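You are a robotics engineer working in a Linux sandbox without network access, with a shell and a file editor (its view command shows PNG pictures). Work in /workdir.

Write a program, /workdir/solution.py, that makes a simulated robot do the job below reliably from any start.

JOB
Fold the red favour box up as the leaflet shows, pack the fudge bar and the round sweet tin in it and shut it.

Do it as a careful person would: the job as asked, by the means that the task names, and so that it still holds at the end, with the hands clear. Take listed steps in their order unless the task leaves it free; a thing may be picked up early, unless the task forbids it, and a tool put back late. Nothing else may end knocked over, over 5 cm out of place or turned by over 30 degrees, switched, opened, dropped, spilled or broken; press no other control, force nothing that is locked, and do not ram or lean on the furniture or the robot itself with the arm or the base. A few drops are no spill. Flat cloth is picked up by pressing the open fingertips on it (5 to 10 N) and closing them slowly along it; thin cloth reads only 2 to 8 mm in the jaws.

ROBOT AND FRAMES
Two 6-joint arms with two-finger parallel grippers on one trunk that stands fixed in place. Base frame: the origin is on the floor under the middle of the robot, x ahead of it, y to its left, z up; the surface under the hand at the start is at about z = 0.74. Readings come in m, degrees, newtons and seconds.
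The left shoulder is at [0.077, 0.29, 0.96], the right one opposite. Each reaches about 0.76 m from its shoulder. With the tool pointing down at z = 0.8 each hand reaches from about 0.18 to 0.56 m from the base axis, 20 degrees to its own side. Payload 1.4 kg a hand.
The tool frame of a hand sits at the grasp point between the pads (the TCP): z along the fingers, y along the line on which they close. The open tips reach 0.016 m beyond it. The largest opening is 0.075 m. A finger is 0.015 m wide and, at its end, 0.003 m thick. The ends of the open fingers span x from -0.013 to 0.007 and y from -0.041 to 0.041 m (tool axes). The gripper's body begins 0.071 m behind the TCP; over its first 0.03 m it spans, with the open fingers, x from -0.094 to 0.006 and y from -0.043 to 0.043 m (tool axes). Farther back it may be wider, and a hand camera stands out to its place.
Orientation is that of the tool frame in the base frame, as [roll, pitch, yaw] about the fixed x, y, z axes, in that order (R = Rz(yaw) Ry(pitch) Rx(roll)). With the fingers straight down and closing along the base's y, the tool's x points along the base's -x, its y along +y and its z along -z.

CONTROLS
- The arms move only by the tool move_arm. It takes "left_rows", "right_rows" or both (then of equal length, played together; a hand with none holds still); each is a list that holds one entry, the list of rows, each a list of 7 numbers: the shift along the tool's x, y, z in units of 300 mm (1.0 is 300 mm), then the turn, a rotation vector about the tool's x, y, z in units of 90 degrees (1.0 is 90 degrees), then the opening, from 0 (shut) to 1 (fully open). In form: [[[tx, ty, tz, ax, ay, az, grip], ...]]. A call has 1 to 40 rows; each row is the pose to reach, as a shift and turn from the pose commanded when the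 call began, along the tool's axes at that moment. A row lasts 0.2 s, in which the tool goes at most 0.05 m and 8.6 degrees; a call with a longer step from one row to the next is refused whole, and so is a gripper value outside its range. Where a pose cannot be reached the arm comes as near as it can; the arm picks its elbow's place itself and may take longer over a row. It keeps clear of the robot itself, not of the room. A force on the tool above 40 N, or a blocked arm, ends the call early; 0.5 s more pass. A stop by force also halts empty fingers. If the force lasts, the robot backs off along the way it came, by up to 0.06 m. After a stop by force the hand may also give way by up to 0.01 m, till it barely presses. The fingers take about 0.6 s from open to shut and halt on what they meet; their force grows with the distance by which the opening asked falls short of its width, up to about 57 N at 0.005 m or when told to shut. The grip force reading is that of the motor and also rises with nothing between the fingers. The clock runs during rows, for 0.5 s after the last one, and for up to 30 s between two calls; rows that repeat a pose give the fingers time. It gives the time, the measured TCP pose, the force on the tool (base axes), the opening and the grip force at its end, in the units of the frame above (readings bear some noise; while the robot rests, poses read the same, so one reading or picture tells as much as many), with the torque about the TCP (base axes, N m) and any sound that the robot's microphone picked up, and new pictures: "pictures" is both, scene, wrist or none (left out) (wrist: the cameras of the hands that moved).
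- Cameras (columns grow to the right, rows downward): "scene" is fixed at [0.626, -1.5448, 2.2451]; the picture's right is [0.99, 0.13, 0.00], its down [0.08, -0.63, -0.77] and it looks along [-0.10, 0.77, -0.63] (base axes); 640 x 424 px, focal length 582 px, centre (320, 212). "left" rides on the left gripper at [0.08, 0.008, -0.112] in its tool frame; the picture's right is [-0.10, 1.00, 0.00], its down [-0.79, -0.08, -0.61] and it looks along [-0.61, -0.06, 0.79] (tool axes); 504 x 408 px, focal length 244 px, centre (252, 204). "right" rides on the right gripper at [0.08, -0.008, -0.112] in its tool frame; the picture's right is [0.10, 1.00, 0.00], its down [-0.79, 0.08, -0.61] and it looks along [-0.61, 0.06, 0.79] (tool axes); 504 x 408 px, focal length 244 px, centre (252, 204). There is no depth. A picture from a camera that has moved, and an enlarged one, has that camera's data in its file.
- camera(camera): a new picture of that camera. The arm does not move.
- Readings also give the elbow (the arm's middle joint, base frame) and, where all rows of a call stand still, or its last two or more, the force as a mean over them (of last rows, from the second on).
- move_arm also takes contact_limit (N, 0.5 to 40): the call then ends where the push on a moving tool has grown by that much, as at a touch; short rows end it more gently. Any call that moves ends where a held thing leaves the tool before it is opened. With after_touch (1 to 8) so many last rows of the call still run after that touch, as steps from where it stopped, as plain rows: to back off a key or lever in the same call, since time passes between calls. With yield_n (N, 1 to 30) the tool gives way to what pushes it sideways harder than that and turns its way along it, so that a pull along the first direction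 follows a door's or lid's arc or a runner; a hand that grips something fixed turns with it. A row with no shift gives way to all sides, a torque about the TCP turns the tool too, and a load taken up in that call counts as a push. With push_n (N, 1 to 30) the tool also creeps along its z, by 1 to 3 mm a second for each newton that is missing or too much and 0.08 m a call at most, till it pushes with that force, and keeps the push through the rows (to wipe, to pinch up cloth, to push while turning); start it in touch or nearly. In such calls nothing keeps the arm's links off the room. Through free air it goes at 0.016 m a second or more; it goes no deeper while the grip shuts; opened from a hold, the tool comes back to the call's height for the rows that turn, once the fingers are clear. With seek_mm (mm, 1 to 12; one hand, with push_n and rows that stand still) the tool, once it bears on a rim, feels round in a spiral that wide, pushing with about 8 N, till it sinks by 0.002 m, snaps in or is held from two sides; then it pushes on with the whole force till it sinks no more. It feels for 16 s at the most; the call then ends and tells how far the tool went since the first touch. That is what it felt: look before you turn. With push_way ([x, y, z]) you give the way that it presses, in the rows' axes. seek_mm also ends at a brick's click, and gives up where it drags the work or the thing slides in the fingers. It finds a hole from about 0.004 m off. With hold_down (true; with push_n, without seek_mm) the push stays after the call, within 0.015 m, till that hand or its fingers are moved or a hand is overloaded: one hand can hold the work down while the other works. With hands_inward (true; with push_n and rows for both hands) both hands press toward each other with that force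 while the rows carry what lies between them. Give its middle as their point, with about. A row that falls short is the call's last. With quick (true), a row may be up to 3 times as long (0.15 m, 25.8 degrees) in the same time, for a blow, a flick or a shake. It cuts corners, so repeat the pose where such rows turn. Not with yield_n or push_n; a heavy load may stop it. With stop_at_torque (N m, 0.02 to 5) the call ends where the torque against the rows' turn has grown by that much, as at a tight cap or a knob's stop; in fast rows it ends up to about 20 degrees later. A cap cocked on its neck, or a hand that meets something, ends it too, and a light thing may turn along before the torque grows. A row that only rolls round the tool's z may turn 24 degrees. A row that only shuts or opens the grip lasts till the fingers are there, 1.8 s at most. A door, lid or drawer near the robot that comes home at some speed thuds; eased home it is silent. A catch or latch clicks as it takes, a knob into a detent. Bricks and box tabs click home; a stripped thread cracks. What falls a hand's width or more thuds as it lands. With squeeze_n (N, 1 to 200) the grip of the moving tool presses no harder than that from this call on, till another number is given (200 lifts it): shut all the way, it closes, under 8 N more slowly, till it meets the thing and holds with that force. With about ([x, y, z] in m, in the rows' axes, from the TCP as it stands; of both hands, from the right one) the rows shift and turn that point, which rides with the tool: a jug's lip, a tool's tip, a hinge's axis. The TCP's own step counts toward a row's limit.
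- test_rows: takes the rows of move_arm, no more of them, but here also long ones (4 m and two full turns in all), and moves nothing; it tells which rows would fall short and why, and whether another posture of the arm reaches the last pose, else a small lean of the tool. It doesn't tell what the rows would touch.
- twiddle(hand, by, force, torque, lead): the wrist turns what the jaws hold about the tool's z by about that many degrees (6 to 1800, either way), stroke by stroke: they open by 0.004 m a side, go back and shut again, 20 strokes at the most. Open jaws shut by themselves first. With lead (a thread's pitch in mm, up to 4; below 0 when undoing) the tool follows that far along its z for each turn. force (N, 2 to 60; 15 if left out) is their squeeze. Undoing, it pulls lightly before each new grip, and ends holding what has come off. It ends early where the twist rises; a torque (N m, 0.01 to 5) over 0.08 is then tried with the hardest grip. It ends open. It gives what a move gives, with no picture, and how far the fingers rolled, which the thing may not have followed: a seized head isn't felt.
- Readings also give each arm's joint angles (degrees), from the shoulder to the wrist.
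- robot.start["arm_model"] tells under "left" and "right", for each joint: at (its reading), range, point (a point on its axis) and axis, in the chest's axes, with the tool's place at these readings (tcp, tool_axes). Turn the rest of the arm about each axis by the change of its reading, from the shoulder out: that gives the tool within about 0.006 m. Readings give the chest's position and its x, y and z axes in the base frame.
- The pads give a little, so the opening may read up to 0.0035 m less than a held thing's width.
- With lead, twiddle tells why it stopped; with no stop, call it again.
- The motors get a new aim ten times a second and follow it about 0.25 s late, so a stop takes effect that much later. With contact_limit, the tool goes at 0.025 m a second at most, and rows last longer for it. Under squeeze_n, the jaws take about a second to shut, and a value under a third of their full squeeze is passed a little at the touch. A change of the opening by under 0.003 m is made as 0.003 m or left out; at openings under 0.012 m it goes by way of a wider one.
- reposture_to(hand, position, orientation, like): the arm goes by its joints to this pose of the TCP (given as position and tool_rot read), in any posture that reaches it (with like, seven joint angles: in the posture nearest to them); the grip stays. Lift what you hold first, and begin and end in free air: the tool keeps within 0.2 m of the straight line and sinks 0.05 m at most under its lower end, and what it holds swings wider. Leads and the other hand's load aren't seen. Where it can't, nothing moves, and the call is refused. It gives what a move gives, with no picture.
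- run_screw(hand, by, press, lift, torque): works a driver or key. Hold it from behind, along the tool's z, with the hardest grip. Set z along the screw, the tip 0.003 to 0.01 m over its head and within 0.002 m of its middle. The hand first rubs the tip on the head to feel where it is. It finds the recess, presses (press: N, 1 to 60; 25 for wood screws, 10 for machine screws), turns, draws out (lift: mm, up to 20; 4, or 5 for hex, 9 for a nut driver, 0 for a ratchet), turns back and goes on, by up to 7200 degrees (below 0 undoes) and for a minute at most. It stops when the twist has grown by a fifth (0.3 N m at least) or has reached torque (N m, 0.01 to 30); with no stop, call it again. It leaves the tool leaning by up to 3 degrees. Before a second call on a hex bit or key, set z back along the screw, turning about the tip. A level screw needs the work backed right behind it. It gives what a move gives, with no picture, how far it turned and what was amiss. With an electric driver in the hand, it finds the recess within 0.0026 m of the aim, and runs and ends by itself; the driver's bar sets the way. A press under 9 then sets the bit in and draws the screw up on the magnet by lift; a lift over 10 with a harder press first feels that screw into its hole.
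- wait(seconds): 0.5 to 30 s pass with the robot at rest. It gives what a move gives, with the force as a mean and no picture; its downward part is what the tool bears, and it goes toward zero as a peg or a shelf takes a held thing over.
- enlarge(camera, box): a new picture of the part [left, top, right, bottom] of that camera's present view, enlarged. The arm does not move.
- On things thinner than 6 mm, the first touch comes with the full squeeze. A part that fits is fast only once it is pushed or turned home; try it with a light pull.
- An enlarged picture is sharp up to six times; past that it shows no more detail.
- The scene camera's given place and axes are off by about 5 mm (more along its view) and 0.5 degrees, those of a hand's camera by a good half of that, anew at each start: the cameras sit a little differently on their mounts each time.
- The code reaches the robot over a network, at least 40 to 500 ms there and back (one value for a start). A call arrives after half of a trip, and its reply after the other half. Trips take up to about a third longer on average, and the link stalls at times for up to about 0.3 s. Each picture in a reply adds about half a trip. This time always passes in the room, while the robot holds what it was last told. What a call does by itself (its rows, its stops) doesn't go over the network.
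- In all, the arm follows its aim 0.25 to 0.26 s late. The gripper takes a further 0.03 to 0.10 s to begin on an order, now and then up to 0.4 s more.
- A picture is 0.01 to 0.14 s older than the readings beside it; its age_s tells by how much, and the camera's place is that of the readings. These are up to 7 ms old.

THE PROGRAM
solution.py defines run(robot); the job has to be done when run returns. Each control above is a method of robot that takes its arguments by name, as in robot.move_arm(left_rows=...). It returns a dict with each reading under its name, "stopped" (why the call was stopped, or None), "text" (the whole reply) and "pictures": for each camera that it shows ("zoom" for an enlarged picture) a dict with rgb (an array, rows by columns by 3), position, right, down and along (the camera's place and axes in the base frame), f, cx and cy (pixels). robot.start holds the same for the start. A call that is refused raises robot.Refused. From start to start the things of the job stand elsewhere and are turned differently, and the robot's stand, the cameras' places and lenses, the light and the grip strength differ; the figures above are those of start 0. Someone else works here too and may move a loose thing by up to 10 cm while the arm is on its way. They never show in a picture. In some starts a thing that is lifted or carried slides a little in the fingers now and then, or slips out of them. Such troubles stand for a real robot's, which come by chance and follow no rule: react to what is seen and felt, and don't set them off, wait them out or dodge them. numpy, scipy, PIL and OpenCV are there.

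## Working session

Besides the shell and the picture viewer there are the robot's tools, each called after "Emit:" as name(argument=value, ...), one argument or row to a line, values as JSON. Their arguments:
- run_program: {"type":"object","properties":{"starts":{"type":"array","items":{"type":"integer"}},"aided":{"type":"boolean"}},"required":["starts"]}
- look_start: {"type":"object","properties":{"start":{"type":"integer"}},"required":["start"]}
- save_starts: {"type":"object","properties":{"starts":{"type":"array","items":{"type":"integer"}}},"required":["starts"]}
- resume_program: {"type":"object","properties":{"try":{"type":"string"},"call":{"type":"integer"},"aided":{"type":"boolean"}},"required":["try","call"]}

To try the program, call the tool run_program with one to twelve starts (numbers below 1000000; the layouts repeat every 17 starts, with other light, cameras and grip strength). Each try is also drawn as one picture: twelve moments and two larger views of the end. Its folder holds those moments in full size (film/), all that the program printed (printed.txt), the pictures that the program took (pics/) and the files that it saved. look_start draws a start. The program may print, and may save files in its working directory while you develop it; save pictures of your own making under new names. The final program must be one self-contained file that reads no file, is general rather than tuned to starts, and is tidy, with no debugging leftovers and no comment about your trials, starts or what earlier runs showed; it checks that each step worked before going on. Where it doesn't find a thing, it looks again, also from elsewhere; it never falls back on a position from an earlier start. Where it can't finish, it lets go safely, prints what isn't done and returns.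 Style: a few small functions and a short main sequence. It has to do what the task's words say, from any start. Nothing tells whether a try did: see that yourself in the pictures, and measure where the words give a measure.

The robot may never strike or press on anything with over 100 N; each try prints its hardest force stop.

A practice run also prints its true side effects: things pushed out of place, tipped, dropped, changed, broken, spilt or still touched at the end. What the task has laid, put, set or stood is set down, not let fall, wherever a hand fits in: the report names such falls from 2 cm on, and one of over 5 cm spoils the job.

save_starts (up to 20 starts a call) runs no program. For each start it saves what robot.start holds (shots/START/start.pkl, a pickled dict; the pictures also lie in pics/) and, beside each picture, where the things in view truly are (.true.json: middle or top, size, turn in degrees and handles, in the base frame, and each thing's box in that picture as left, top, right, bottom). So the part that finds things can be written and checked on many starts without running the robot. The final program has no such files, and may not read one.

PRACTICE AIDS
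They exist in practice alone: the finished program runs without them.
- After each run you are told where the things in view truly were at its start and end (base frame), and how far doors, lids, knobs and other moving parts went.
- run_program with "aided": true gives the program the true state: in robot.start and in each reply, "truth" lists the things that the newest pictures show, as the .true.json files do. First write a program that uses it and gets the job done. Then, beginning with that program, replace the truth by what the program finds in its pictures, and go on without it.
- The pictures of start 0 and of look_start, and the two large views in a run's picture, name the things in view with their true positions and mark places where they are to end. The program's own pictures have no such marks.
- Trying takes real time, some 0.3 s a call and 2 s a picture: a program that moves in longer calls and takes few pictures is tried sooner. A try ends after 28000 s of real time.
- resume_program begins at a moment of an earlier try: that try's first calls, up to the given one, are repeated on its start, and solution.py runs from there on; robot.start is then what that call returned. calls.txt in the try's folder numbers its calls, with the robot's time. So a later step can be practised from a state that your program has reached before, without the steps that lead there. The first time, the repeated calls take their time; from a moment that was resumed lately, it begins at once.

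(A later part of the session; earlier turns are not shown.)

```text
truly, parts that move: red favour box front wall turns from 90 (shut) to 0 (open) degrees: 0 at the start, 0 to 135.9 on the way, 89.2 at the end; red favour box left front ear turns from 90 (shut) to 0 (open) degrees: -0 at the start, -2 to 90 on the way, 89.6 at the end; red favour box left outer wall turns from 90 (shut) to 0 (open) degrees: 0 at the start, 0 to 90.4 on the way, 89.6 at the end; red favour box back wall turns from 90 (shut) to 0 (open) degrees: -0 at the start, -0.1 to 123.1 on the way, 91.2 at the end; red favour box right front ear turns from 90 (shut) to 0 (open) degrees: -0 at the start, -1.9 to 90.1 on the way, 89.6 at the end; red favour box right outer wall turns from 90 (shut) to 0 (open) degrees: 0 at the start, -0.1 to 90.4 on the way, 89.6 at the end; red favour box left wall top turns from 90 (shut) to 0 (open) degrees: 0 at the start, 0 to 97.5 on the way, 92.9 at the end; red favour box left back ear turns from 90 (shut) to 0 (open) degrees: 0 at the start, 0 to 90 on the way, 89.6 at the end
The box is folded, packed and shut.

start 116: the program ran to its end; ended at 1128 s after 560 calls; force stops 0; side effects: none; picture: runs/089_start116/film.png
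truly, at the start (base frame, m): red favour box middle [0.358, 0.186, 0.741], turned -72.0 degrees; fudge bar middle [0.646, -0.065, 0.758], turned -151.0 degrees; red favour box inside top [0.362, 0.187, 0.743], turned -72.0 degrees; round sweet tin middle [0.691, -0.16, 0.759], turned -155.0 degrees; red favour box front wall middle [0.264, 0.155, 0.741], turned to 0.0 degrees (shut 90.0, open 0.0); red favour box right front ear middle [0.307, 0.027, 0.741], turned to -0.0 degrees (shut 90.0, open 0.0); red favour box right outer wall middle [0.402, 0.052, 0.741], turned to 0.0 degrees (shut 90.0, open 0.0); red favour box left front ear middle [0.223, 0.284, 0.741], turned to -0.0 degrees (shut 90.0, open 0.0); red favour box left outer wall middle [0.314, 0.32, 0.741], turned to 0.0 degrees (shut 90.0, open 0.0); red favour box back wall middle [0.452, 0.216, 0.741], turned to -0.0 degrees (shut 90.0, open 0.0); red favour box right wall top middle [0.413, 0.017, 0.741], turned to 0.0 degrees (shut 90.0, open 0.0); red favour box left wall top middle [0.303, 0.354, 0.741], turned to 0.0 degrees (shut 90.0, open 0.0); red favour box right back ear middle [0.493, 0.088, 0.741], turned to 0.0 degrees (shut 90.0, open 0.0); red favour box right inner wall middle [0.424, -0.016, 0.741], turned to 0.0 degrees (shut 90.0, open 0.0); red favour box left back ear middle [0.409, 0.344, 0.741], turned to 0.0 degrees (shut 90.0, open 0.0); red favour box left inner wall middle [0.292, 0.387, 0.741], turned to 0.0 degrees (shut 90.0, open 0.0)
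truly, at the end (base frame, m): red favour box left wall top middle [0.318, 0.203, 0.806], turned to 93.1 degrees (shut 90.0, open 0.0); red favour box left outer wall middle [0.315, 0.205, 0.774], turned to 89.6 degrees (shut 90.0, open 0.0); red favour box left lid wing middle [0.323, 0.197, 0.78], turned to 89.1 degrees (shut 90.0, open 0.0); red favour box left inner wall middle [0.32, 0.2, 0.774], turned to 86.3 degrees (shut 90.0, open 0.0); red favour box lid middle [0.386, 0.123, 0.804], turned to 90.9 degrees (shut 90.0, open 0.0); red favour box back wall middle [0.436, 0.166, 0.774], turned to 91.2 degrees (shut 90.0, open 0.0); red favour box right wall top middle [0.455, 0.043, 0.806], turned to 91.7 degrees (shut 90.0, open 0.0); red favour box front wall middle [0.335, 0.079, 0.774], turned to 89.2 degrees (shut 90.0, open 0.0); red favour box tuck flap middle [0.338, 0.081, 0.773], turned to 88.8 degrees (shut 90.0, open 0.0); red favour box right lid wing middle [0.449, 0.049, 0.78], turned to 89.1 degrees (shut 90.0, open 0.0); red favour box right outer wall middle [0.457, 0.041, 0.774], turned to 89.6 degrees (shut 90.0, open 0.0); red favour box right inner wall middle [0.452, 0.046, 0.774], turned to 87.7 degrees (shut 90.0, open 0.0)
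truly, parts that move: red favour box front wall turns from 90 (shut) to 0 (open) degrees: 0 at the start, 0 to 135.3 on the way, 89.2 at the end; red favour box right front ear turns from 90 (shut) to 0 (open) degrees: -0 at the start, -1.4 to 90 on the way, 89.6 at the end; red favour box right outer wall turns from 90 (shut) to 0 (open) degrees: 0 at the start, -0.1 to 90.4 on the way, 89.6 at the end; red favour box left front ear turns from 90 (shut) to 0 (open) degrees: -0 at the start, -1.4 to 91.6 on the way, 89.6 at the end; red favour box left outer wall turns from 90 (shut) to 0 (open) degrees: 0 at the start, 0 to 90.1 on the way, 89.6 at the end; red favour box back wall turns from 90 (shut) to 0 (open) degrees: -0 at the start, -0.1 to 121.7 on the way, 91.2 at the end; red favour box right wall top turns from 90 (shut) to 0 (open) degrees: 0 at the start, -0.1 to 98.8 on the way, 91.7 at the end; red favour box left wall top turns from 90 (shut) to 0 (open) degrees: 0 at the start, 0 to 96.6 on the way, 93.1 at the end
The box is folded, packed and shut.

start 117: the program ran to its end; ended at 965 s after 513 calls; force stops 0; side effects: none; picture: runs/089_start117/film.png
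truly, at the start (base frame, m): red favour box middle [0.346, 0.249, 0.741], turned -38.0 degrees; fudge bar middle [0.623, -0.015, 0.758], turned -164.0 degrees; red favour box inside top [0.348, 0.252, 0.743], turned -38.0 degrees; round sweet tin middle [0.645, -0.118, 0.759], turned -168.0 degrees; red favour box front wall middle [0.286, 0.171, 0.741], turned to 0.0 degrees (shut 90.0, open 0.0); red favour box back wall middle [0.407, 0.327, 0.741], turned to -0.0 degrees (shut 90.0, open 0.0); red favour box left outer wall middle [0.235, 0.335, 0.741], turned to 0.0 degrees (shut 90.0, open 0.0); red favour box left front ear middle [0.18, 0.254, 0.741], turned to -0.0 degrees (shut 90.0, open 0.0); red favour box right outer wall middle [0.457, 0.163, 0.741], turned to 0.0 degrees (shut 90.0, open 0.0); red favour box right front ear middle [0.393, 0.089, 0.741], turned to -0.0 degrees (shut 90.0, open 0.0); red favour box left wall top middle [0.206, 0.357, 0.741], turned to 0.0 degrees (shut 90.0, open 0.0); red favour box right wall top middle [0.486, 0.141, 0.741], turned to 0.0 degrees (shut 90.0, open 0.0); red favour box left back ear middle [0.299, 0.409, 0.741], turned to 0.0 degrees (shut 90.0, open 0.0); red favour box right back ear middle [0.513, 0.244, 0.741], turned to 0.0 degrees (shut 90.0, open 0.0); red favour box left inner wall middle [0.178, 0.379, 0.741], turned to 0.0 degrees (shut 90.0, open 0.0); red favour box right inner wall middle [0.514, 0.119, 0.741], turned to 0.0 degrees (shut 90.0, open 0.0)
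truly, at the end (base frame, m): red favour box left wall top middle [0.332, 0.21, 0.806], turned to 92.7 degrees (shut 90.0, open 0.0); red favour box left outer wall middle [0.33, 0.212, 0.774], turned to 89.6 degrees (shut 90.0, open 0.0); red favour box left lid wing middle [0.337, 0.204, 0.78], turned to 89.1 degrees (shut 90.0, open 0.0); red favour box left inner wall middle [0.335, 0.207, 0.774], turned to 86.7 degrees (shut 90.0, open 0.0); red favour box lid middle [0.4, 0.129, 0.804], turned to 90.9 degrees (shut 90.0, open 0.0); red favour box back wall middle [0.45, 0.172, 0.774], turned to 91.2 degrees (shut 90.0, open 0.0); red favour box right wall top middle [0.468, 0.049, 0.806], turned to 92.3 degrees (shut 90.0, open 0.0); red favour box tuck flap middle [0.351, 0.088, 0.773], turned to 88.8 degrees (shut 90.0, open 0.0); red favour box front wall middle [0.349, 0.086, 0.774], turned to 89.2 degrees (shut 90.0, open 0.0); red favour box right lid wing middle [0.463, 0.055, 0.78], turned to 89.1 degrees (shut 90.0, open 0.0); red favour box right outer wall middle [0.47, 0.046, 0.774], turned to 89.6 degrees (shut 90.0, open 0.0); red favour box right inner wall middle [0.466, 0.052, 0.774], turned to 87.1 degrees (shut 90.0, open 0.0); sweets parts board middle [0.634, -0.064, 0.744], turned -168.0 degrees
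truly, parts that move: red favour box front wall turns from 90 (shut) to 0 (open) degrees: 0 at the start, 0 to 136.3 on the way, 89.2 at the end; red favour box back wall turns from 90 (shut) to 0 (open) degrees: -0 at the start, -0 to 122.1 on the way, 91.2 at the end; red favour box left outer wall turns from 90 (shut) to 0 (open) degrees: 0 at the start, 0 to 90.4 on the way, 89.6 at the end; red favour box left front ear turns from 90 (shut) to 0 (open) degrees: -0 at the start, -2.5 to 90 on the way, 89.6 at the end; red favour box right outer wall turns from 90 (shut) to 0 (open) degrees: 0 at the start, -0.1 to 90.4 on the way, 89.6 at the end; red favour box right front ear turns from 90 (shut) to 0 (open) degrees: -0 at the start, -2.5 to 90 on the way, 89.6 at the end; red favour box left wall top turns from 90 (shut) to 0 (open) degrees: 0 at the start, 0 to 97.7 on the way, 92.7 at the end; red favour box right wall top turns from 90 (shut) to 0 (open) degrees: 0 at the start, 0 to 98.2 on the way, 92.3 at the end
The box is folded, packed and shut.

start 118: the program ran to its end; ended at 921 s after 526 calls; force stops 0; side effects: none; picture: runs/089_start118/film.png
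truly, at the start (base frame, m): red favour box middle [0.415, 0.213, 0.741], turned -58.0 degrees; fudge bar middle [0.499, -0.256, 0.758], turned -5.0 degrees; red favour box inside top [0.419, 0.215, 0.743], turned -58.0 degrees; round sweet tin middle [0.515, -0.152, 0.759], turned -9.0 degrees; shredded paper tuft middle [0.378, -0.616, 0.983], turned -60.0 degrees; shredded paper tuft middle [0.299, -0.661, 0.983], turned -60.0 degrees; red favour box front wall middle [0.331, 0.161, 0.741], turned to 0.0 degrees (shut 90.0, open 0.0); left small pail handle middle [0.397, -0.658, 0.929], turned to -0.0 degrees (shut 0.0, open 266.0); small tin pail middle [0.362, -0.678, 0.925], turned -60.0 degrees; red favour box left front ear middle [0.261, 0.277, 0.741], turned to -0.0 degrees (shut 90.0, open 0.0); red favour box right front ear middle [0.403, 0.047, 0.741], turned to -0.0 degrees (shut 90.0, open 0.0); shredded paper tuft middle [0.424, -0.695, 0.983], turned -60.0 degrees; shredded paper tuft middle [0.345, -0.741, 0.983], turned -60.0 degrees; red favour box left outer wall middle [0.341, 0.333, 0.741], turned to 0.0 degrees (shut 90.0, open 0.0); red favour box right outer wall middle [0.489, 0.093, 0.741], turned to 0.0 degrees (shut 90.0, open 0.0); red favour box left wall top middle [0.323, 0.364, 0.741], turned to 0.0 degrees (shut 90.0, open 0.0)
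truly, at the end (base frame, m): red favour box middle [0.397, 0.132, 0.741], turned -50.0 degrees; red favour box left wall top middle [0.329, 0.212, 0.806], turned to 92.3 degrees (shut 90.0, open 0.0); red favour box left outer wall middle [0.326, 0.215, 0.774], turned to 89.6 degrees (shut 90.0, open 0.0); red favour box left lid wing middle [0.333, 0.206, 0.78], turned to 89.1 degrees (shut 90.0, open 0.0); red favour box left inner wall middle [0.331, 0.209, 0.774], turned to 87.0 degrees (shut 90.0, open 0.0); red favour box lid middle [0.397, 0.132, 0.804], turned to 90.9 degrees (shut 90.0, open 0.0); red favour box back wall middle [0.447, 0.175, 0.774], turned to 91.2 degrees (shut 90.0, open 0.0); red favour box right front ear middle [0.437, 0.028, 0.773], turned to 89.6 degrees (shut 90.0, open 0.0); sweets parts board middle [0.506, -0.207, 0.744], turned -9.0 degrees; red favour box right wall top middle [0.465, 0.052, 0.807], turned to 86.2 degrees (shut 90.0, open 0.0); red favour box front wall middle [0.346, 0.089, 0.774], turned to 89.2 degrees (shut 90.0, open 0.0); red favour box tuck flap middle [0.348, 0.091, 0.773], turned to 88.8 degrees (shut 90.0, open 0.0); red favour box right lid wing middle [0.46, 0.058, 0.78], turned to 89.1 degrees (shut 90.0, open 0.0); red favour box right outer wall middle [0.467, 0.049, 0.774], turned to 89.6 degrees (shut 90.0, open 0.0); red favour box right inner wall middle [0.462, 0.055, 0.775], turned to 93.2 degrees (shut 90.0, open 0.0)
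truly, parts that move: red favour box front wall turns from 90 (shut) to 0 (open) degrees: 0 at the start, 0 to 135 on the way, 89.2 at the end; left small pail handle turns from 0 (shut) to 266 (open) degrees: -0 at the start, -0 to -0 on the way, -0 at the end; red favour box left front ear turns from 90 (shut) to 0 (open) degrees: -0 at the start, -1.1 to 90 on the way, 89.6 at the end; red favour box right front ear turns from 90 (shut) to 0 (open) degrees: -0 at the start, -1.1 to 90 on the way, 89.6 at the end; red favour box left outer wall turns from 90 (shut) to 0 (open) degrees: 0 at the start, 0 to 90.4 on the way, 89.6 at the end; red favour box right outer wall turns from 90 (shut) to 0 (open) degrees: 0 at the start, -0.1 to 90.4 on the way, 89.6 at the end; red favour box left wall top turns from 90 (shut) to 0 (open) degrees: 0 at the start, 0 to 98.4 on the way, 92.3 at the end; red favour box left inner wall turns from 90 (shut) to 0 (open) degrees: 0 at the start, 0 to 110.7 on the way, 87 at the end
The box is folded, packed and shut.

start 119: the program ran to its end; ended at 1000 s after 547 calls; force stops 0; side effects: none; picture: runs/089_start119/film.png
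truly, at the start (base frame, m): red favour box middle [0.265, 0.124, 0.741], turned -60.0 degrees; fudge bar middle [0.551, -0.088, 0.758], turned -94.0 degrees; red favour box inside top [0.269, 0.126, 0.743], turned -60.0 degrees; round sweet tin middle [0.655, -0.102, 0.759], turned -98.0 degrees; red favour box right inner wall middle [0.372, -0.059, 0.741], turned to 0.0 degrees (shut 90.0, open 0.0); red favour box right front ear middle [0.249, -0.042, 0.741], turned to -0.0 degrees (shut 90.0, open 0.0); red favour box right wall top middle [0.354, -0.029, 0.741], turned to 0.0 degrees (shut 90.0, open 0.0); red favour box right outer wall middle [0.336, 0.002, 0.741], turned to 0.0 degrees (shut 90.0, open 0.0); red favour box back wall middle [0.351, 0.174, 0.741], turned to -0.0 degrees (shut 90.0, open 0.0); red favour box left outer wall middle [0.194, 0.246, 0.741], turned to 0.0 degrees (shut 90.0, open 0.0); red favour box left back ear middle [0.282, 0.29, 0.741], turned to 0.0 degrees (shut 90.0, open 0.0); red favour box right back ear middle [0.418, 0.057, 0.741], turned to 0.0 degrees (shut 90.0, open 0.0); red favour box left wall top middle [0.176, 0.277, 0.741], turned to 0.0 degrees (shut 90.0, open 0.0); red favour box front wall middle [0.18, 0.074, 0.741], turned to 0.0 degrees (shut 90.0, open 0.0); red favour box lid middle [0.435, 0.223, 0.741], turned to 0.0 degrees (shut 90.0, open 0.0); red favour box left front ear middle [0.113, 0.191, 0.741], turned to -0.0 degrees (shut 90.0, open 0.0)
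truly, at the end (base frame, m): red favour box left wall top middle [0.313, 0.209, 0.806], turned to 92.7 degrees (shut 90.0, open 0.0); red favour box left outer wall middle [0.311, 0.211, 0.774], turned to 89.6 degrees (shut 90.0, open 0.0); red favour box left lid wing middle [0.318, 0.203, 0.78], turned to 89.1 degrees (shut 90.0, open 0.0); red favour box left inner wall middle [0.315, 0.206, 0.774], turned to 86.6 degrees (shut 90.0, open 0.0); red favour box lid middle [0.382, 0.129, 0.804], turned to 90.9 degrees (shut 90.0, open 0.0); red favour box back wall middle [0.432, 0.173, 0.774], turned to 91.2 degrees (shut 90.0, open 0.0); red favour box right wall top middle [0.451, 0.05, 0.806], turned to 92.1 degrees (shut 90.0, open 0.0); red favour box front wall middle [0.332, 0.085, 0.774], turned to 89.2 degrees (shut 90.0, open 0.0); red favour box tuck flap middle [0.334, 0.087, 0.773], turned to 88.8 degrees (shut 90.0, open 0.0); red favour box right lid wing middle [0.446, 0.056, 0.78], turned to 89.1 degrees (shut 90.0, open 0.0); red favour box right outer wall middle [0.453, 0.048, 0.774], turned to 89.6 degrees (shut 90.0, open 0.0); red favour box right inner wall middle [0.449, 0.053, 0.774], turned to 87.3 degrees (shut 90.0, open 0.0); leaflet middle [0.622, 0.455, 0.873], turned -50.0 degrees; sweets parts board middle [0.602, -0.095, 0.744], turned -98.0 degrees
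truly, parts that move: red favour box right inner wall turns from 90 (shut) to 0 (open) degrees: 0 at the start, 0 to 109.3 on the way, 87.3 at the end; red favour box right front ear turns from 90 (shut) to 0 (open) degrees: -0 at the start, -2.6 to 90 on the way, 89.6 at the end; red favour box right wall top turns from 90 (shut) to 0 (open) degrees: 0 at the start, -0.1 to 98.7 on the way, 92.1 at the end; red favour box right outer wall turns from 90 (shut) to 0 (open) degrees: 0 at the start, 0 to 90.4 on the way, 89.6 at the end; red favour box back wall turns from 90 (shut) to 0 (open) degrees: -0 at the start, -0.1 to 121.1 on the way, 91.2 at the end; red favour box left outer wall turns from 90 (shut) to 0 (open) degrees: 0 at the start, 0 to 90.2 on the way, 89.6 at the end; red favour box left back ear turns from 90 (shut) to 0 (open) degrees: 0 at the start, 0 to 89.8 on the way, 89.6 at the end; red favour box right back ear turns from 90 (shut) to 0 (open) degrees: 0 at the start, 0 to 90 on the way, 89.6 at the end
The box is folded, packed and shut.

start 120: the program ran to its end; ended at 999 s after 591 calls; force stops 0; side effects: none; picture: runs/089_start120/film.png
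truly, at the start (base frame, m): red favour box middle [0.318, 0.222, 0.741], turned -29.0 degrees; fudge bar middle [0.715, -0.004, 0.758], turned 43.0 degrees; red favour box inside top [0.32, 0.226, 0.743], turned -29.0 degrees; round sweet tin middle [0.649, 0.078, 0.759], turned 39.0 degrees; red favour box back wall middle [0.367, 0.309, 0.741], turned to -0.0 degrees (shut 90.0, open 0.0); red favour box front wall middle [0.27, 0.136, 0.741], turned to 0.0 degrees (shut 90.0, open 0.0); red favour box left outer wall middle [0.195, 0.291, 0.741], turned to 0.0 degrees (shut 90.0, open 0.0); red favour box right outer wall middle [0.441, 0.153, 0.741], turned to 0.0 degrees (shut 90.0, open 0.0); red favour box left back ear middle [0.249, 0.374, 0.741], turned to 0.0 degrees (shut 90.0, open 0.0); red favour box right back ear middle [0.484, 0.241, 0.741], turned to 0.0 degrees (shut 90.0, open 0.0); red favour box left wall top middle [0.164, 0.309, 0.741], turned to 0.0 degrees (shut 90.0, open 0.0); red favour box left front ear middle [0.153, 0.203, 0.741], turned to -0.0 degrees (shut 90.0, open 0.0); red favour box lid middle [0.415, 0.394, 0.741], turned to -0.0 degrees (shut 90.0, open 0.0); red favour box right front ear middle [0.388, 0.071, 0.741], turned to -0.0 degrees (shut 90.0, open 0.0); red favour box right wall top middle [0.472, 0.136, 0.741], turned to 0.0 degrees (shut 90.0, open 0.0); red favour box left inner wall middle [0.133, 0.326, 0.741], turned to 0.0 degrees (shut 90.0, open 0.0)
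truly, at the end (base frame, m): red favour box left wall top middle [0.306, 0.207, 0.806], turned to 92.8 degrees (shut 90.0, open 0.0); red favour box left lid wing middle [0.311, 0.201, 0.78], turned to 89.1 degrees (shut 90.0, open 0.0); red favour box left outer wall middle [0.304, 0.21, 0.774], turned to 89.6 degrees (shut 90.0, open 0.0); red favour box left inner wall middle [0.309, 0.204, 0.774], turned to 86.5 degrees (shut 90.0, open 0.0); red favour box lid middle [0.376, 0.129, 0.804], turned to 90.9 degrees (shut 90.0, open 0.0); red favour box back wall middle [0.425, 0.172, 0.774], turned to 91.2 degrees (shut 90.0, open 0.0); red favour box right wall top middle [0.446, 0.05, 0.806], turned to 92.0 degrees (shut 90.0, open 0.0); red favour box front wall middle [0.326, 0.084, 0.774], turned to 89.2 degrees (shut 90.0, open 0.0); red favour box right lid wing middle [0.441, 0.056, 0.78], turned to 89.1 degrees (shut 90.0, open 0.0); red favour box right outer wall middle [0.448, 0.048, 0.774], turned to 89.6 degrees (shut 90.0, open 0.0); red favour box right inner wall middle [0.444, 0.053, 0.774], turned to 87.4 degrees (shut 90.0, open 0.0)
truly, parts that move: red favour box back wall turns from 90 (shut) to 0 (open) degrees: -0 at the start, -0.1 to 122.7 on the way, 91.2 at the end; red favour box front wall turns from 90 (shut) to 0 (open) degrees: 0 at the start, 0 to 135.1 on the way, 89.2 at the end; red favour box left outer wall turns from 90 (shut) to 0 (open) degrees: 0 at the start, -0.1 to 90.1 on the way, 89.6 at the end; red favour box right outer wall turns from 90 (shut) to 0 (open) degrees: 0 at the start, -0.1 to 90.4 on the way, 89.6 at the end; red favour box left back ear turns from 90 (shut) to 0 (open) degrees: 0 at the start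, 0 to 89.7 on the way, 89.6 at the end; red favour box right back ear turns from 90 (shut) to 0 (open) degrees: 0 at the start, 0 to 90 on the way, 89.6 at the end; red favour box left wall top turns from 90 (shut) to 0 (open) degrees: 0 at the start, 0 to 97.2 on the way, 92.8 at the end; red favour box left front ear turns from 90 (shut) to 0 (open) degrees: -0 at the start, -1.1 to 89.7 on the way, 89.6 at the end
The box is folded, packed and shut.

start 121: the program ran to its end; ended at 1019 s after 600 calls; force stops 0; side effects: none; picture: runs/089_start121/film.png
truly, at the start (base frame, m): red favour box middle [0.269, 0.249, 0.741], turned -28.0 degrees; fudge bar middle [0.633, 0.028, 0.758], turned 137.0 degrees; red favour box inside top [0.271, 0.252, 0.743], turned -28.0 degrees; round sweet tin middle [0.556, -0.043, 0.759], turned 133.0 degrees; red favour box back wall middle [0.316, 0.336, 0.741], turned to -0.0 degrees (shut 90.0, open 0.0); red favour box right back ear middle [0.434, 0.27, 0.741], turned to 0.0 degrees (shut 90.0, open 0.0); red favour box right outer wall middle [0.393, 0.181, 0.741], turned to 0.0 degrees (shut 90.0, open 0.0); red favour box lid middle [0.362, 0.421, 0.741], turned to 0.0 degrees (shut 90.0, open 0.0); red favour box right wall top middle [0.424, 0.164, 0.741], turned to 0.0 degrees (shut 90.0, open 0.0); red favour box right lid wing middle [0.47, 0.365, 0.741], turned to 0.0 degrees (shut 90.0, open 0.0); red favour box front wall middle [0.222, 0.162, 0.741], turned to 0.0 degrees (shut 90.0, open 0.0); red favour box left back ear middle [0.197, 0.399, 0.741], turned to 0.0 degrees (shut 90.0, open 0.0); red favour box right inner wall middle [0.455, 0.148, 0.741], turned to 0.0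 degrees (shut 90.0, open 0.0); red favour box left outer wall middle [0.145, 0.316, 0.741], turned to 0.0 degrees (shut 90.0, open 0.0); red favour box right front ear middle [0.341, 0.098, 0.741], turned to -0.0 degrees (shut 90.0, open 0.0); red favour box left lid wing middle [0.256, 0.48, 0.741], turned to 0.0 degrees (shut 90.0, open 0.0)
truly, at the end (base frame, m): red favour box left wall top middle [0.308, 0.211, 0.806], turned to 93.2 degrees (shut 90.0, open 0.0); red favour box left lid wing middle [0.312, 0.205, 0.78], turned to 89.1 degrees (shut 90.0, open 0.0); red favour box left outer wall middle [0.305, 0.214, 0.774], turned to 89.6 degrees (shut 90.0, open 0.0); red favour box left inner wall middle [0.31, 0.209, 0.774], turned to 86.2 degrees (shut 90.0, open 0.0); red favour box lid middle [0.376, 0.132, 0.804], turned to 90.9 degrees (shut 90.0, open 0.0); red favour box back wall middle [0.426, 0.175, 0.774], turned to 91.2 degrees (shut 90.0, open 0.0); red favour box right wall top middle [0.445, 0.052, 0.806], turned to 92.0 degrees (shut 90.0, open 0.0); red favour box front wall middle [0.326, 0.088, 0.774], turned to 89.2 degrees (shut 90.0, open 0.0); red favour box right lid wing middle [0.44, 0.058, 0.78], turned to 89.1 degrees (shut 90.0, open 0.0); red favour box right outer wall middle [0.447, 0.05, 0.774], turned to 89.6 degrees (shut 90.0, open 0.0); red favour box right inner wall middle [0.443, 0.055, 0.774], turned to 87.4 degrees (shut 90.0, open 0.0); sweets parts board middle [0.597, -0.006, 0.744], turned 133.0 degrees; leaflet middle [0.612, 0.619, 0.873], turned -42.0 degrees
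truly, parts that move: red favour box back wall turns from 90 (shut) to 0 (open) degrees: -0 at the start, -0.1 to 120.9 on the way, 91.2 at the end; red favour box right back ear turns from 90 (shut) to 0 (open) degrees: 0 at the start, 0 to 170.5 on the way, 89.6 at the end; red favour box right outer wall turns from 90 (shut) to 0 (open) degrees: 0 at the start, -0.1 to 90.4 on the way, 89.6 at the end; red favour box lid turns from 90 (shut) to 0 (open) degrees: 0 at the start, -2.2 to 90.9 on the way, 90.9 at the end; red favour box right wall top turns from 90 (shut) to 0 (open) degrees: 0 at the start, -0.1 to 94.9 on the way, 92 at the end; red favour box right lid wing turns from 90 (shut) to 0 (open) degrees: 0 at the start, -0.3 to 89.1 on the way, 89.1 at the end; red favour box front wall turns from 90 (shut) to 0 (open) degrees: 0 at the start, 0 to 136.1 on the way, 89.2 at the end; red favour box left back ear turns from 90 (shut) to 0 (open) degrees: 0 at the start, 0 to 89.7 on the way, 89.6 at the end
The box is folded, packed and shut.

start 122: the program ran to its end; ended at 953 s after 561 calls; force stops 0; side effects: none; picture: runs/089_start122/film.png
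truly, at the start (base frame, m): red favour box middle [0.285, -0.061, 0.741], turned -72.0 degrees; fudge bar middle [0.325, -0.537, 0.758], turned -53.0 degrees; red favour box inside top [0.289, -0.059, 0.743], turned -72.0 degrees; round sweet tin middle [0.413, -0.48, 0.759], turned -57.0 degrees; red favour box right inner wall middle [0.35, -0.262, 0.741], turned to 0.0 degrees (shut 90.0, open 0.0); red favour box right wall top middle [0.34, -0.229, 0.741], turned to 0.0 degrees (shut 90.0, open 0.0); red favour box right front ear middle [0.234, -0.219, 0.741], turned to -0.0 degrees (shut 90.0, open 0.0); red favour box right outer wall middle [0.328, -0.195, 0.741], turned to 0.0 degrees (shut 90.0, open 0.0); red favour box left inner wall middle [0.22, 0.141, 0.741], turned to 0.0 degrees (shut 90.0, open 0.0); sweets parts board middle [0.367, -0.51, 0.744], turned -57.0 degrees; red favour box left back ear middle [0.336, 0.098, 0.741], turned to 0.0 degrees (shut 90.0, open 0.0); red favour box left wall top middle [0.231, 0.108, 0.741], turned to 0.0 degrees (shut 90.0, open 0.0); red favour box left lid wing middle [0.436, 0.116, 0.741], turned to 0.0 degrees (shut 90.0, open 0.0); red favour box right back ear middle [0.42, -0.159, 0.741], turned to 0.0 degrees (shut 90.0, open 0.0); red favour box left outer wall middle [0.242, 0.074, 0.741], turned to 0.0 degrees (shut 90.0, open 0.0); red favour box front wall middle [0.191, -0.091, 0.741], turned to 0.0 degrees (shut 90.0, open 0.0)
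truly, at the end (base frame, m): red favour box middle [0.39, 0.131, 0.741], turned -50.0 degrees; red favour box left wall top middle [0.322, 0.211, 0.806], turned to 92.5 degrees (shut 90.0, open 0.0); red favour box left outer wall middle [0.32, 0.214, 0.774], turned to 89.6 degrees (shut 90.0, open 0.0); red favour box left lid wing middle [0.327, 0.205, 0.78], turned to 89.1 degrees (shut 90.0, open 0.0); red favour box left inner wall middle [0.324, 0.208, 0.774], turned to 86.8 degrees (shut 90.0, open 0.0); red favour box lid middle [0.39, 0.131, 0.804], turned to 90.9 degrees (shut 90.0, open 0.0); red favour box back wall middle [0.44, 0.174, 0.774], turned to 91.2 degrees (shut 90.0, open 0.0); red favour box right wall top middle [0.458, 0.051, 0.806], turned to 92.2 degrees (shut 90.0, open 0.0); red favour box front wall middle [0.339, 0.088, 0.774], turned to 89.2 degrees (shut 90.0, open 0.0); red favour box tuck flap middle [0.341, 0.09, 0.773], turned to 88.8 degrees (shut 90.0, open 0.0); red favour box right lid wing middle [0.453, 0.057, 0.78], turned to 89.1 degrees (shut 90.0, open 0.0); red favour box right outer wall middle [0.46, 0.048, 0.774], turned to 89.6 degrees (shut 90.0, open 0.0); red favour box right inner wall middle [0.455, 0.054, 0.774], turned to 87.1 degrees (shut 90.0, open 0.0); sweets parts board middle [0.367, -0.51, 0.744], turned -57.0 degrees
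truly, parts that move: red favour box right inner wall turns from 90 (shut) to 0 (open) degrees: 0 at the start, 0 to 112.3 on the way, 87.1 at the end; red favour box right wall top turns from 90 (shut) to 0 (open) degrees: 0 at the start, -0.1 to 96.3 on the way, 92.2 at the end; red favour box right front ear turns from 90 (shut) to 0 (open) degrees: -0 at the start, -0.2 to 115.8 on the way, 89.6 at the end; red favour box right outer wall turns from 90 (shut) to 0 (open) degrees: 0 at the start, -0.1 to 90.4 on the way, 89.6 at the end; red favour box left inner wall turns from 90 (shut) to 0 (open) degrees: 0 at the start, 0 to 105.4 on the way, 86.8 at the end; red favour box left back ear turns from 90 (shut) to 0 (open) degrees: 0 at the start, 0 to 90 on the way, 89.6 at the end; red favour box left wall top turns from 90 (shut) to 0 (open) degrees: 0 at the start, 0 to 98.2 on the way, 92.5 at the end; red favour box left lid wing turns from 90 (shut) to 0 (open) degrees: 0 at the start, -1.4 to 89.1 on the way, 89.1 at the end
The box is folded, packed and shut.
```

```bash
cd /workdir; cmp solution.py runs/089_start122/solution.py && echo same; cat runs/089_*/printed.txt | sort | uniq -c; grep -n -E "open\(|pickle|truth|imwrite|^import|^from" solution.py; for d in runs/089_*; do echo "$d: $(ls $d/film | tr '\n' ' ') | $(ls $d/pics | grep png | sort -n | tail -22 | sed 's/.png//; s/_\(.\).*/\1/' | tr '\n' ' ')"; done | cut -c1-420
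```

```text
same
     10 The box is folded, packed and shut.
6:import re
7:from contextlib import suppress
8:from itertools import product
9:from typing import NamedTuple
11:import cv2
12:import numpy as np
13:from numpy.linalg import inv, norm
14:from scipy import ndimage
15:from scipy.spatial.distance import cdist
16:from scipy.spatial.transform import Rotation
runs/089_start113: 00_0s.png 01_40s.png 02_61s.png 03_103s.png 04_150s.png 05_211s.png 06_276s.png 07_406s.png 08_579s.png 09_758s.png 10_843s.png 11_954s.png  | 496r 499r 503r 513z 514l 515r 521r 524z 525l 526r 528z 529l 530r 532z 533l 534r 537z 538l 539r 551z 552l 553r 
runs/089_start114: 00_0s.png 01_45s.png 02_84s.png 03_127s.png 04_181s.png 05_260s.png 06_368s.png 07_529s.png 08_732s.png 09_866s.png 10_1016s.png 11_1155s.png  | 563r 566r 569r 579z 580l 581r 589r 591z 592l 593r 595z 596l 597r 599z 600l 601r 604z 605l 606r 619z 620l 621r 
runs/089_start115: 00_0s.png 01_38s.png 02_74s.png 03_115s.png 04_164s.png 05_234s.png 06_336s.png 07_483s.png 08_671s.png 09_786s.png 10_922s.png 11_1029s.png  | 552r 555r 558r 568z 569l 570r 576r 578z 579l 580r 583z 584l 585r 587z 588l 589r 592z 593l 594r 606z 607l 608r 
runs/089_start116: 00_0s.png 01_45s.png 02_82s.png 03_125s.png 04_180s.png 05_258s.png 06_330s.png 07_470s.png 08_663s.png 09_819s.png 10_974s.png 11_1128s.png  | 553r 556r 559r 570z 571l 572r 578r 580z 581l 582r 584z 585l 586r 588z 589l 590r 593z 594l 595r 609z 610l 611r 
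runs/089_start117: 00_0s.png 01_38s.png 02_65s.png 03_103s.png 04_148s.png 05_210s.png 06_281s.png 07_397s.png 08_570s.png 09_751s.png 10_836s.png 11_965s.png  | 505r 508r 511r 521z 522l 523r 530r 532z 533l 534r 536z 537l 538r 540z 541l 542r 545z 546l 547r 560z 561l 562r 
runs/089_start118: 00_0s.png 01_38s.png 02_65s.png 03_106s.png 04_153s.png 05_194s.png 06_286s.png 07_375s.png 08_526s.png 09_730s.png 10_812s.png 11_921s.png  | 516r 520r 523r 533z 534l 535r 541r 544z 545l 546r 548z 549l 550r 552z 553l 554r 557z 558l 559r 572z 573l 574r 
runs/089_start119: 00_0s.png 01_42s.png 02_85s.png 03_114s.png 04_159s.png 05_222s.png 06_323s.png 07_463s.png 08_636s.png 09_756s.png 10_884s.png 11_1000s.png  | 541r 544r 547r 557z 558l 559r 565r 568z 569l 570r 572z 573l 574r 576z 577l 578r 581z 582l 583r 595z 596l 597r 
runs/089_start120: 00_0s.png 01_49s.png 02_79s.png 03_116s.png 04_173s.png 05_222s.png 06_316s.png 07_404s.png 08_565s.png 09_785s.png 10_881s.png 11_999s.png  | 578r 586r 589r 599z 600l 601r 608r 610z 611l 612r 614z 615l 616r 618z 619l 620r 623z 624l 625r 637z 638l 639r 
runs/089_start121: 00_0s.png 01_50s.png 02_79s.png 03_120s.png 04_170s.png 05_243s.png 06_312s.png 07_436s.png 08_616s.png 09_804s.png 10_895s.png 11_1019s.png  | 592r 595r 598r 608z 609l 611r 617r 619z 620l 621r 623z 624l 625r 627z 628l 629r 632z 633l 634r 647z 648l 649r 
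runs/089_start122: 00_0s.png 01_50s.png 02_76s.png 03_119s.png 04_166s.png 05_209s.png 06_301s.png 07_387s.png 08_552s.png 09_758s.png 10_844s.png 11_953s.png  | 551r 554r 558r 569z 570l 571r 577r 579z 580l 581r 584z 585l 586r 588z 589l 590r 593z 594l 595r 607z 608l 609r 
```

```bash
cd /workdir; python3 - <<'E'
import glob,cv2,numpy as np
A,B=[],[]
for d in sorted(glob.glob('runs/089_*')):
    P=sorted(glob.glob(d+'/pics/*.png'))
    for L,f in ((A,P[-16]),(B,P[-3])):
        im=cv2.imread(f)
        if 'zoom' in f: h,w=im.shape[:2];im=im[h//6:h*5//6,w//5:w*4//5]
        im=cv2.resize(im,(300,243),interpolation=cv2.INTER_AREA);cv2.putText(im,d[-3:],(3,16),0,.6,(0,255,0),2);L.append(im)
cv2.imwrite('pics/final.png',np.vstack([np.hstack(x) for x in (A[:5],B[:5],A[5:],B[5:])]))
E
```

```text
(no output)
```

View /workdir/pics/final.png

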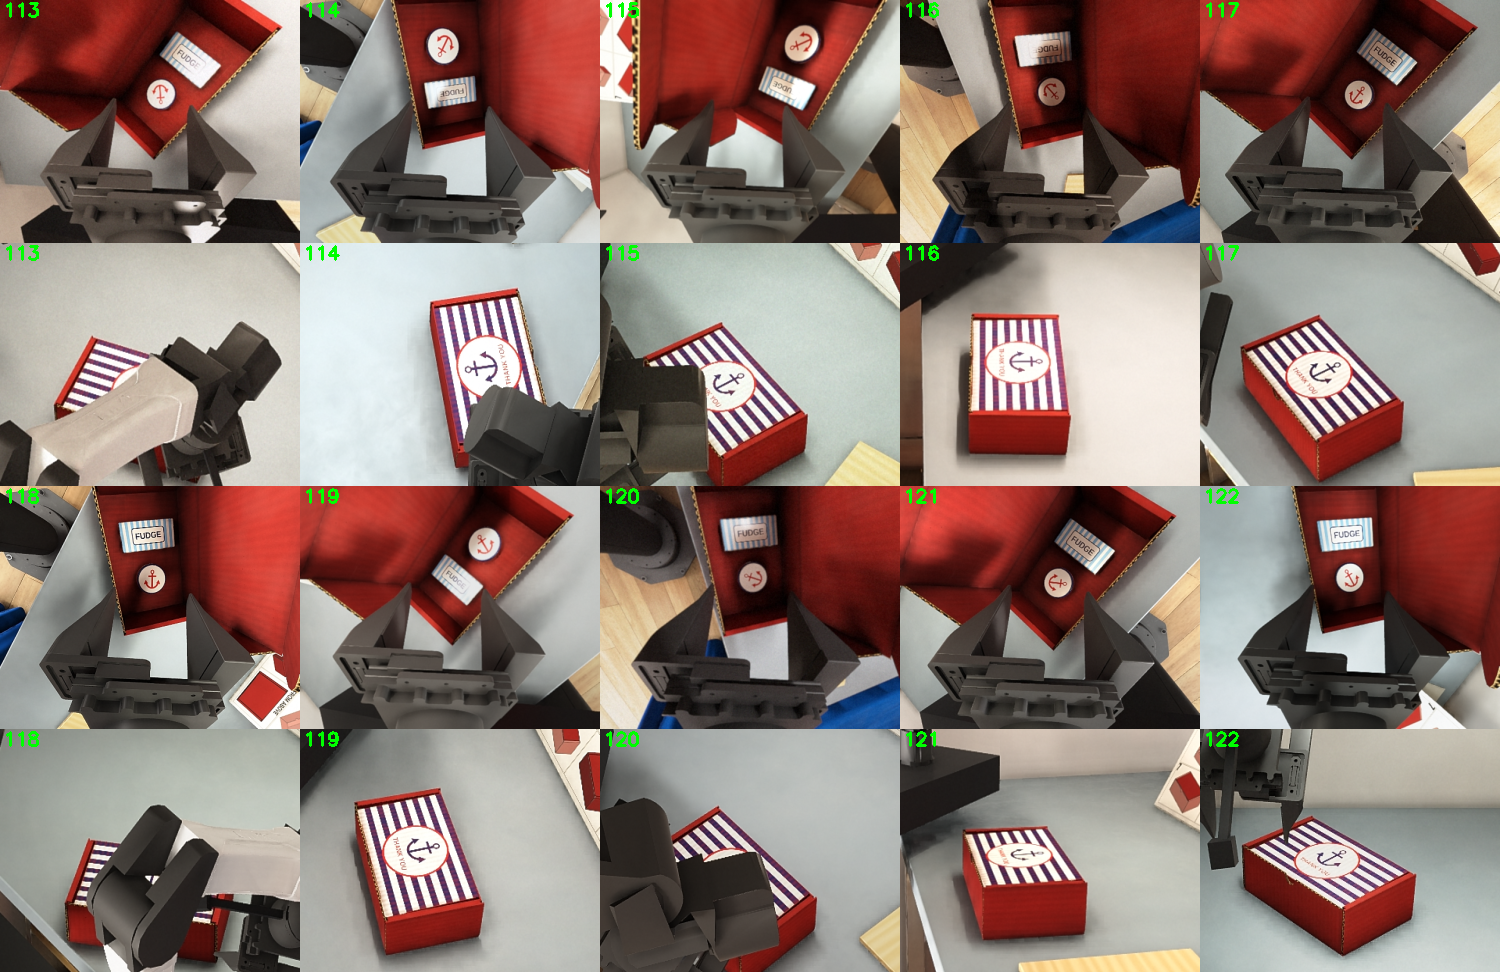

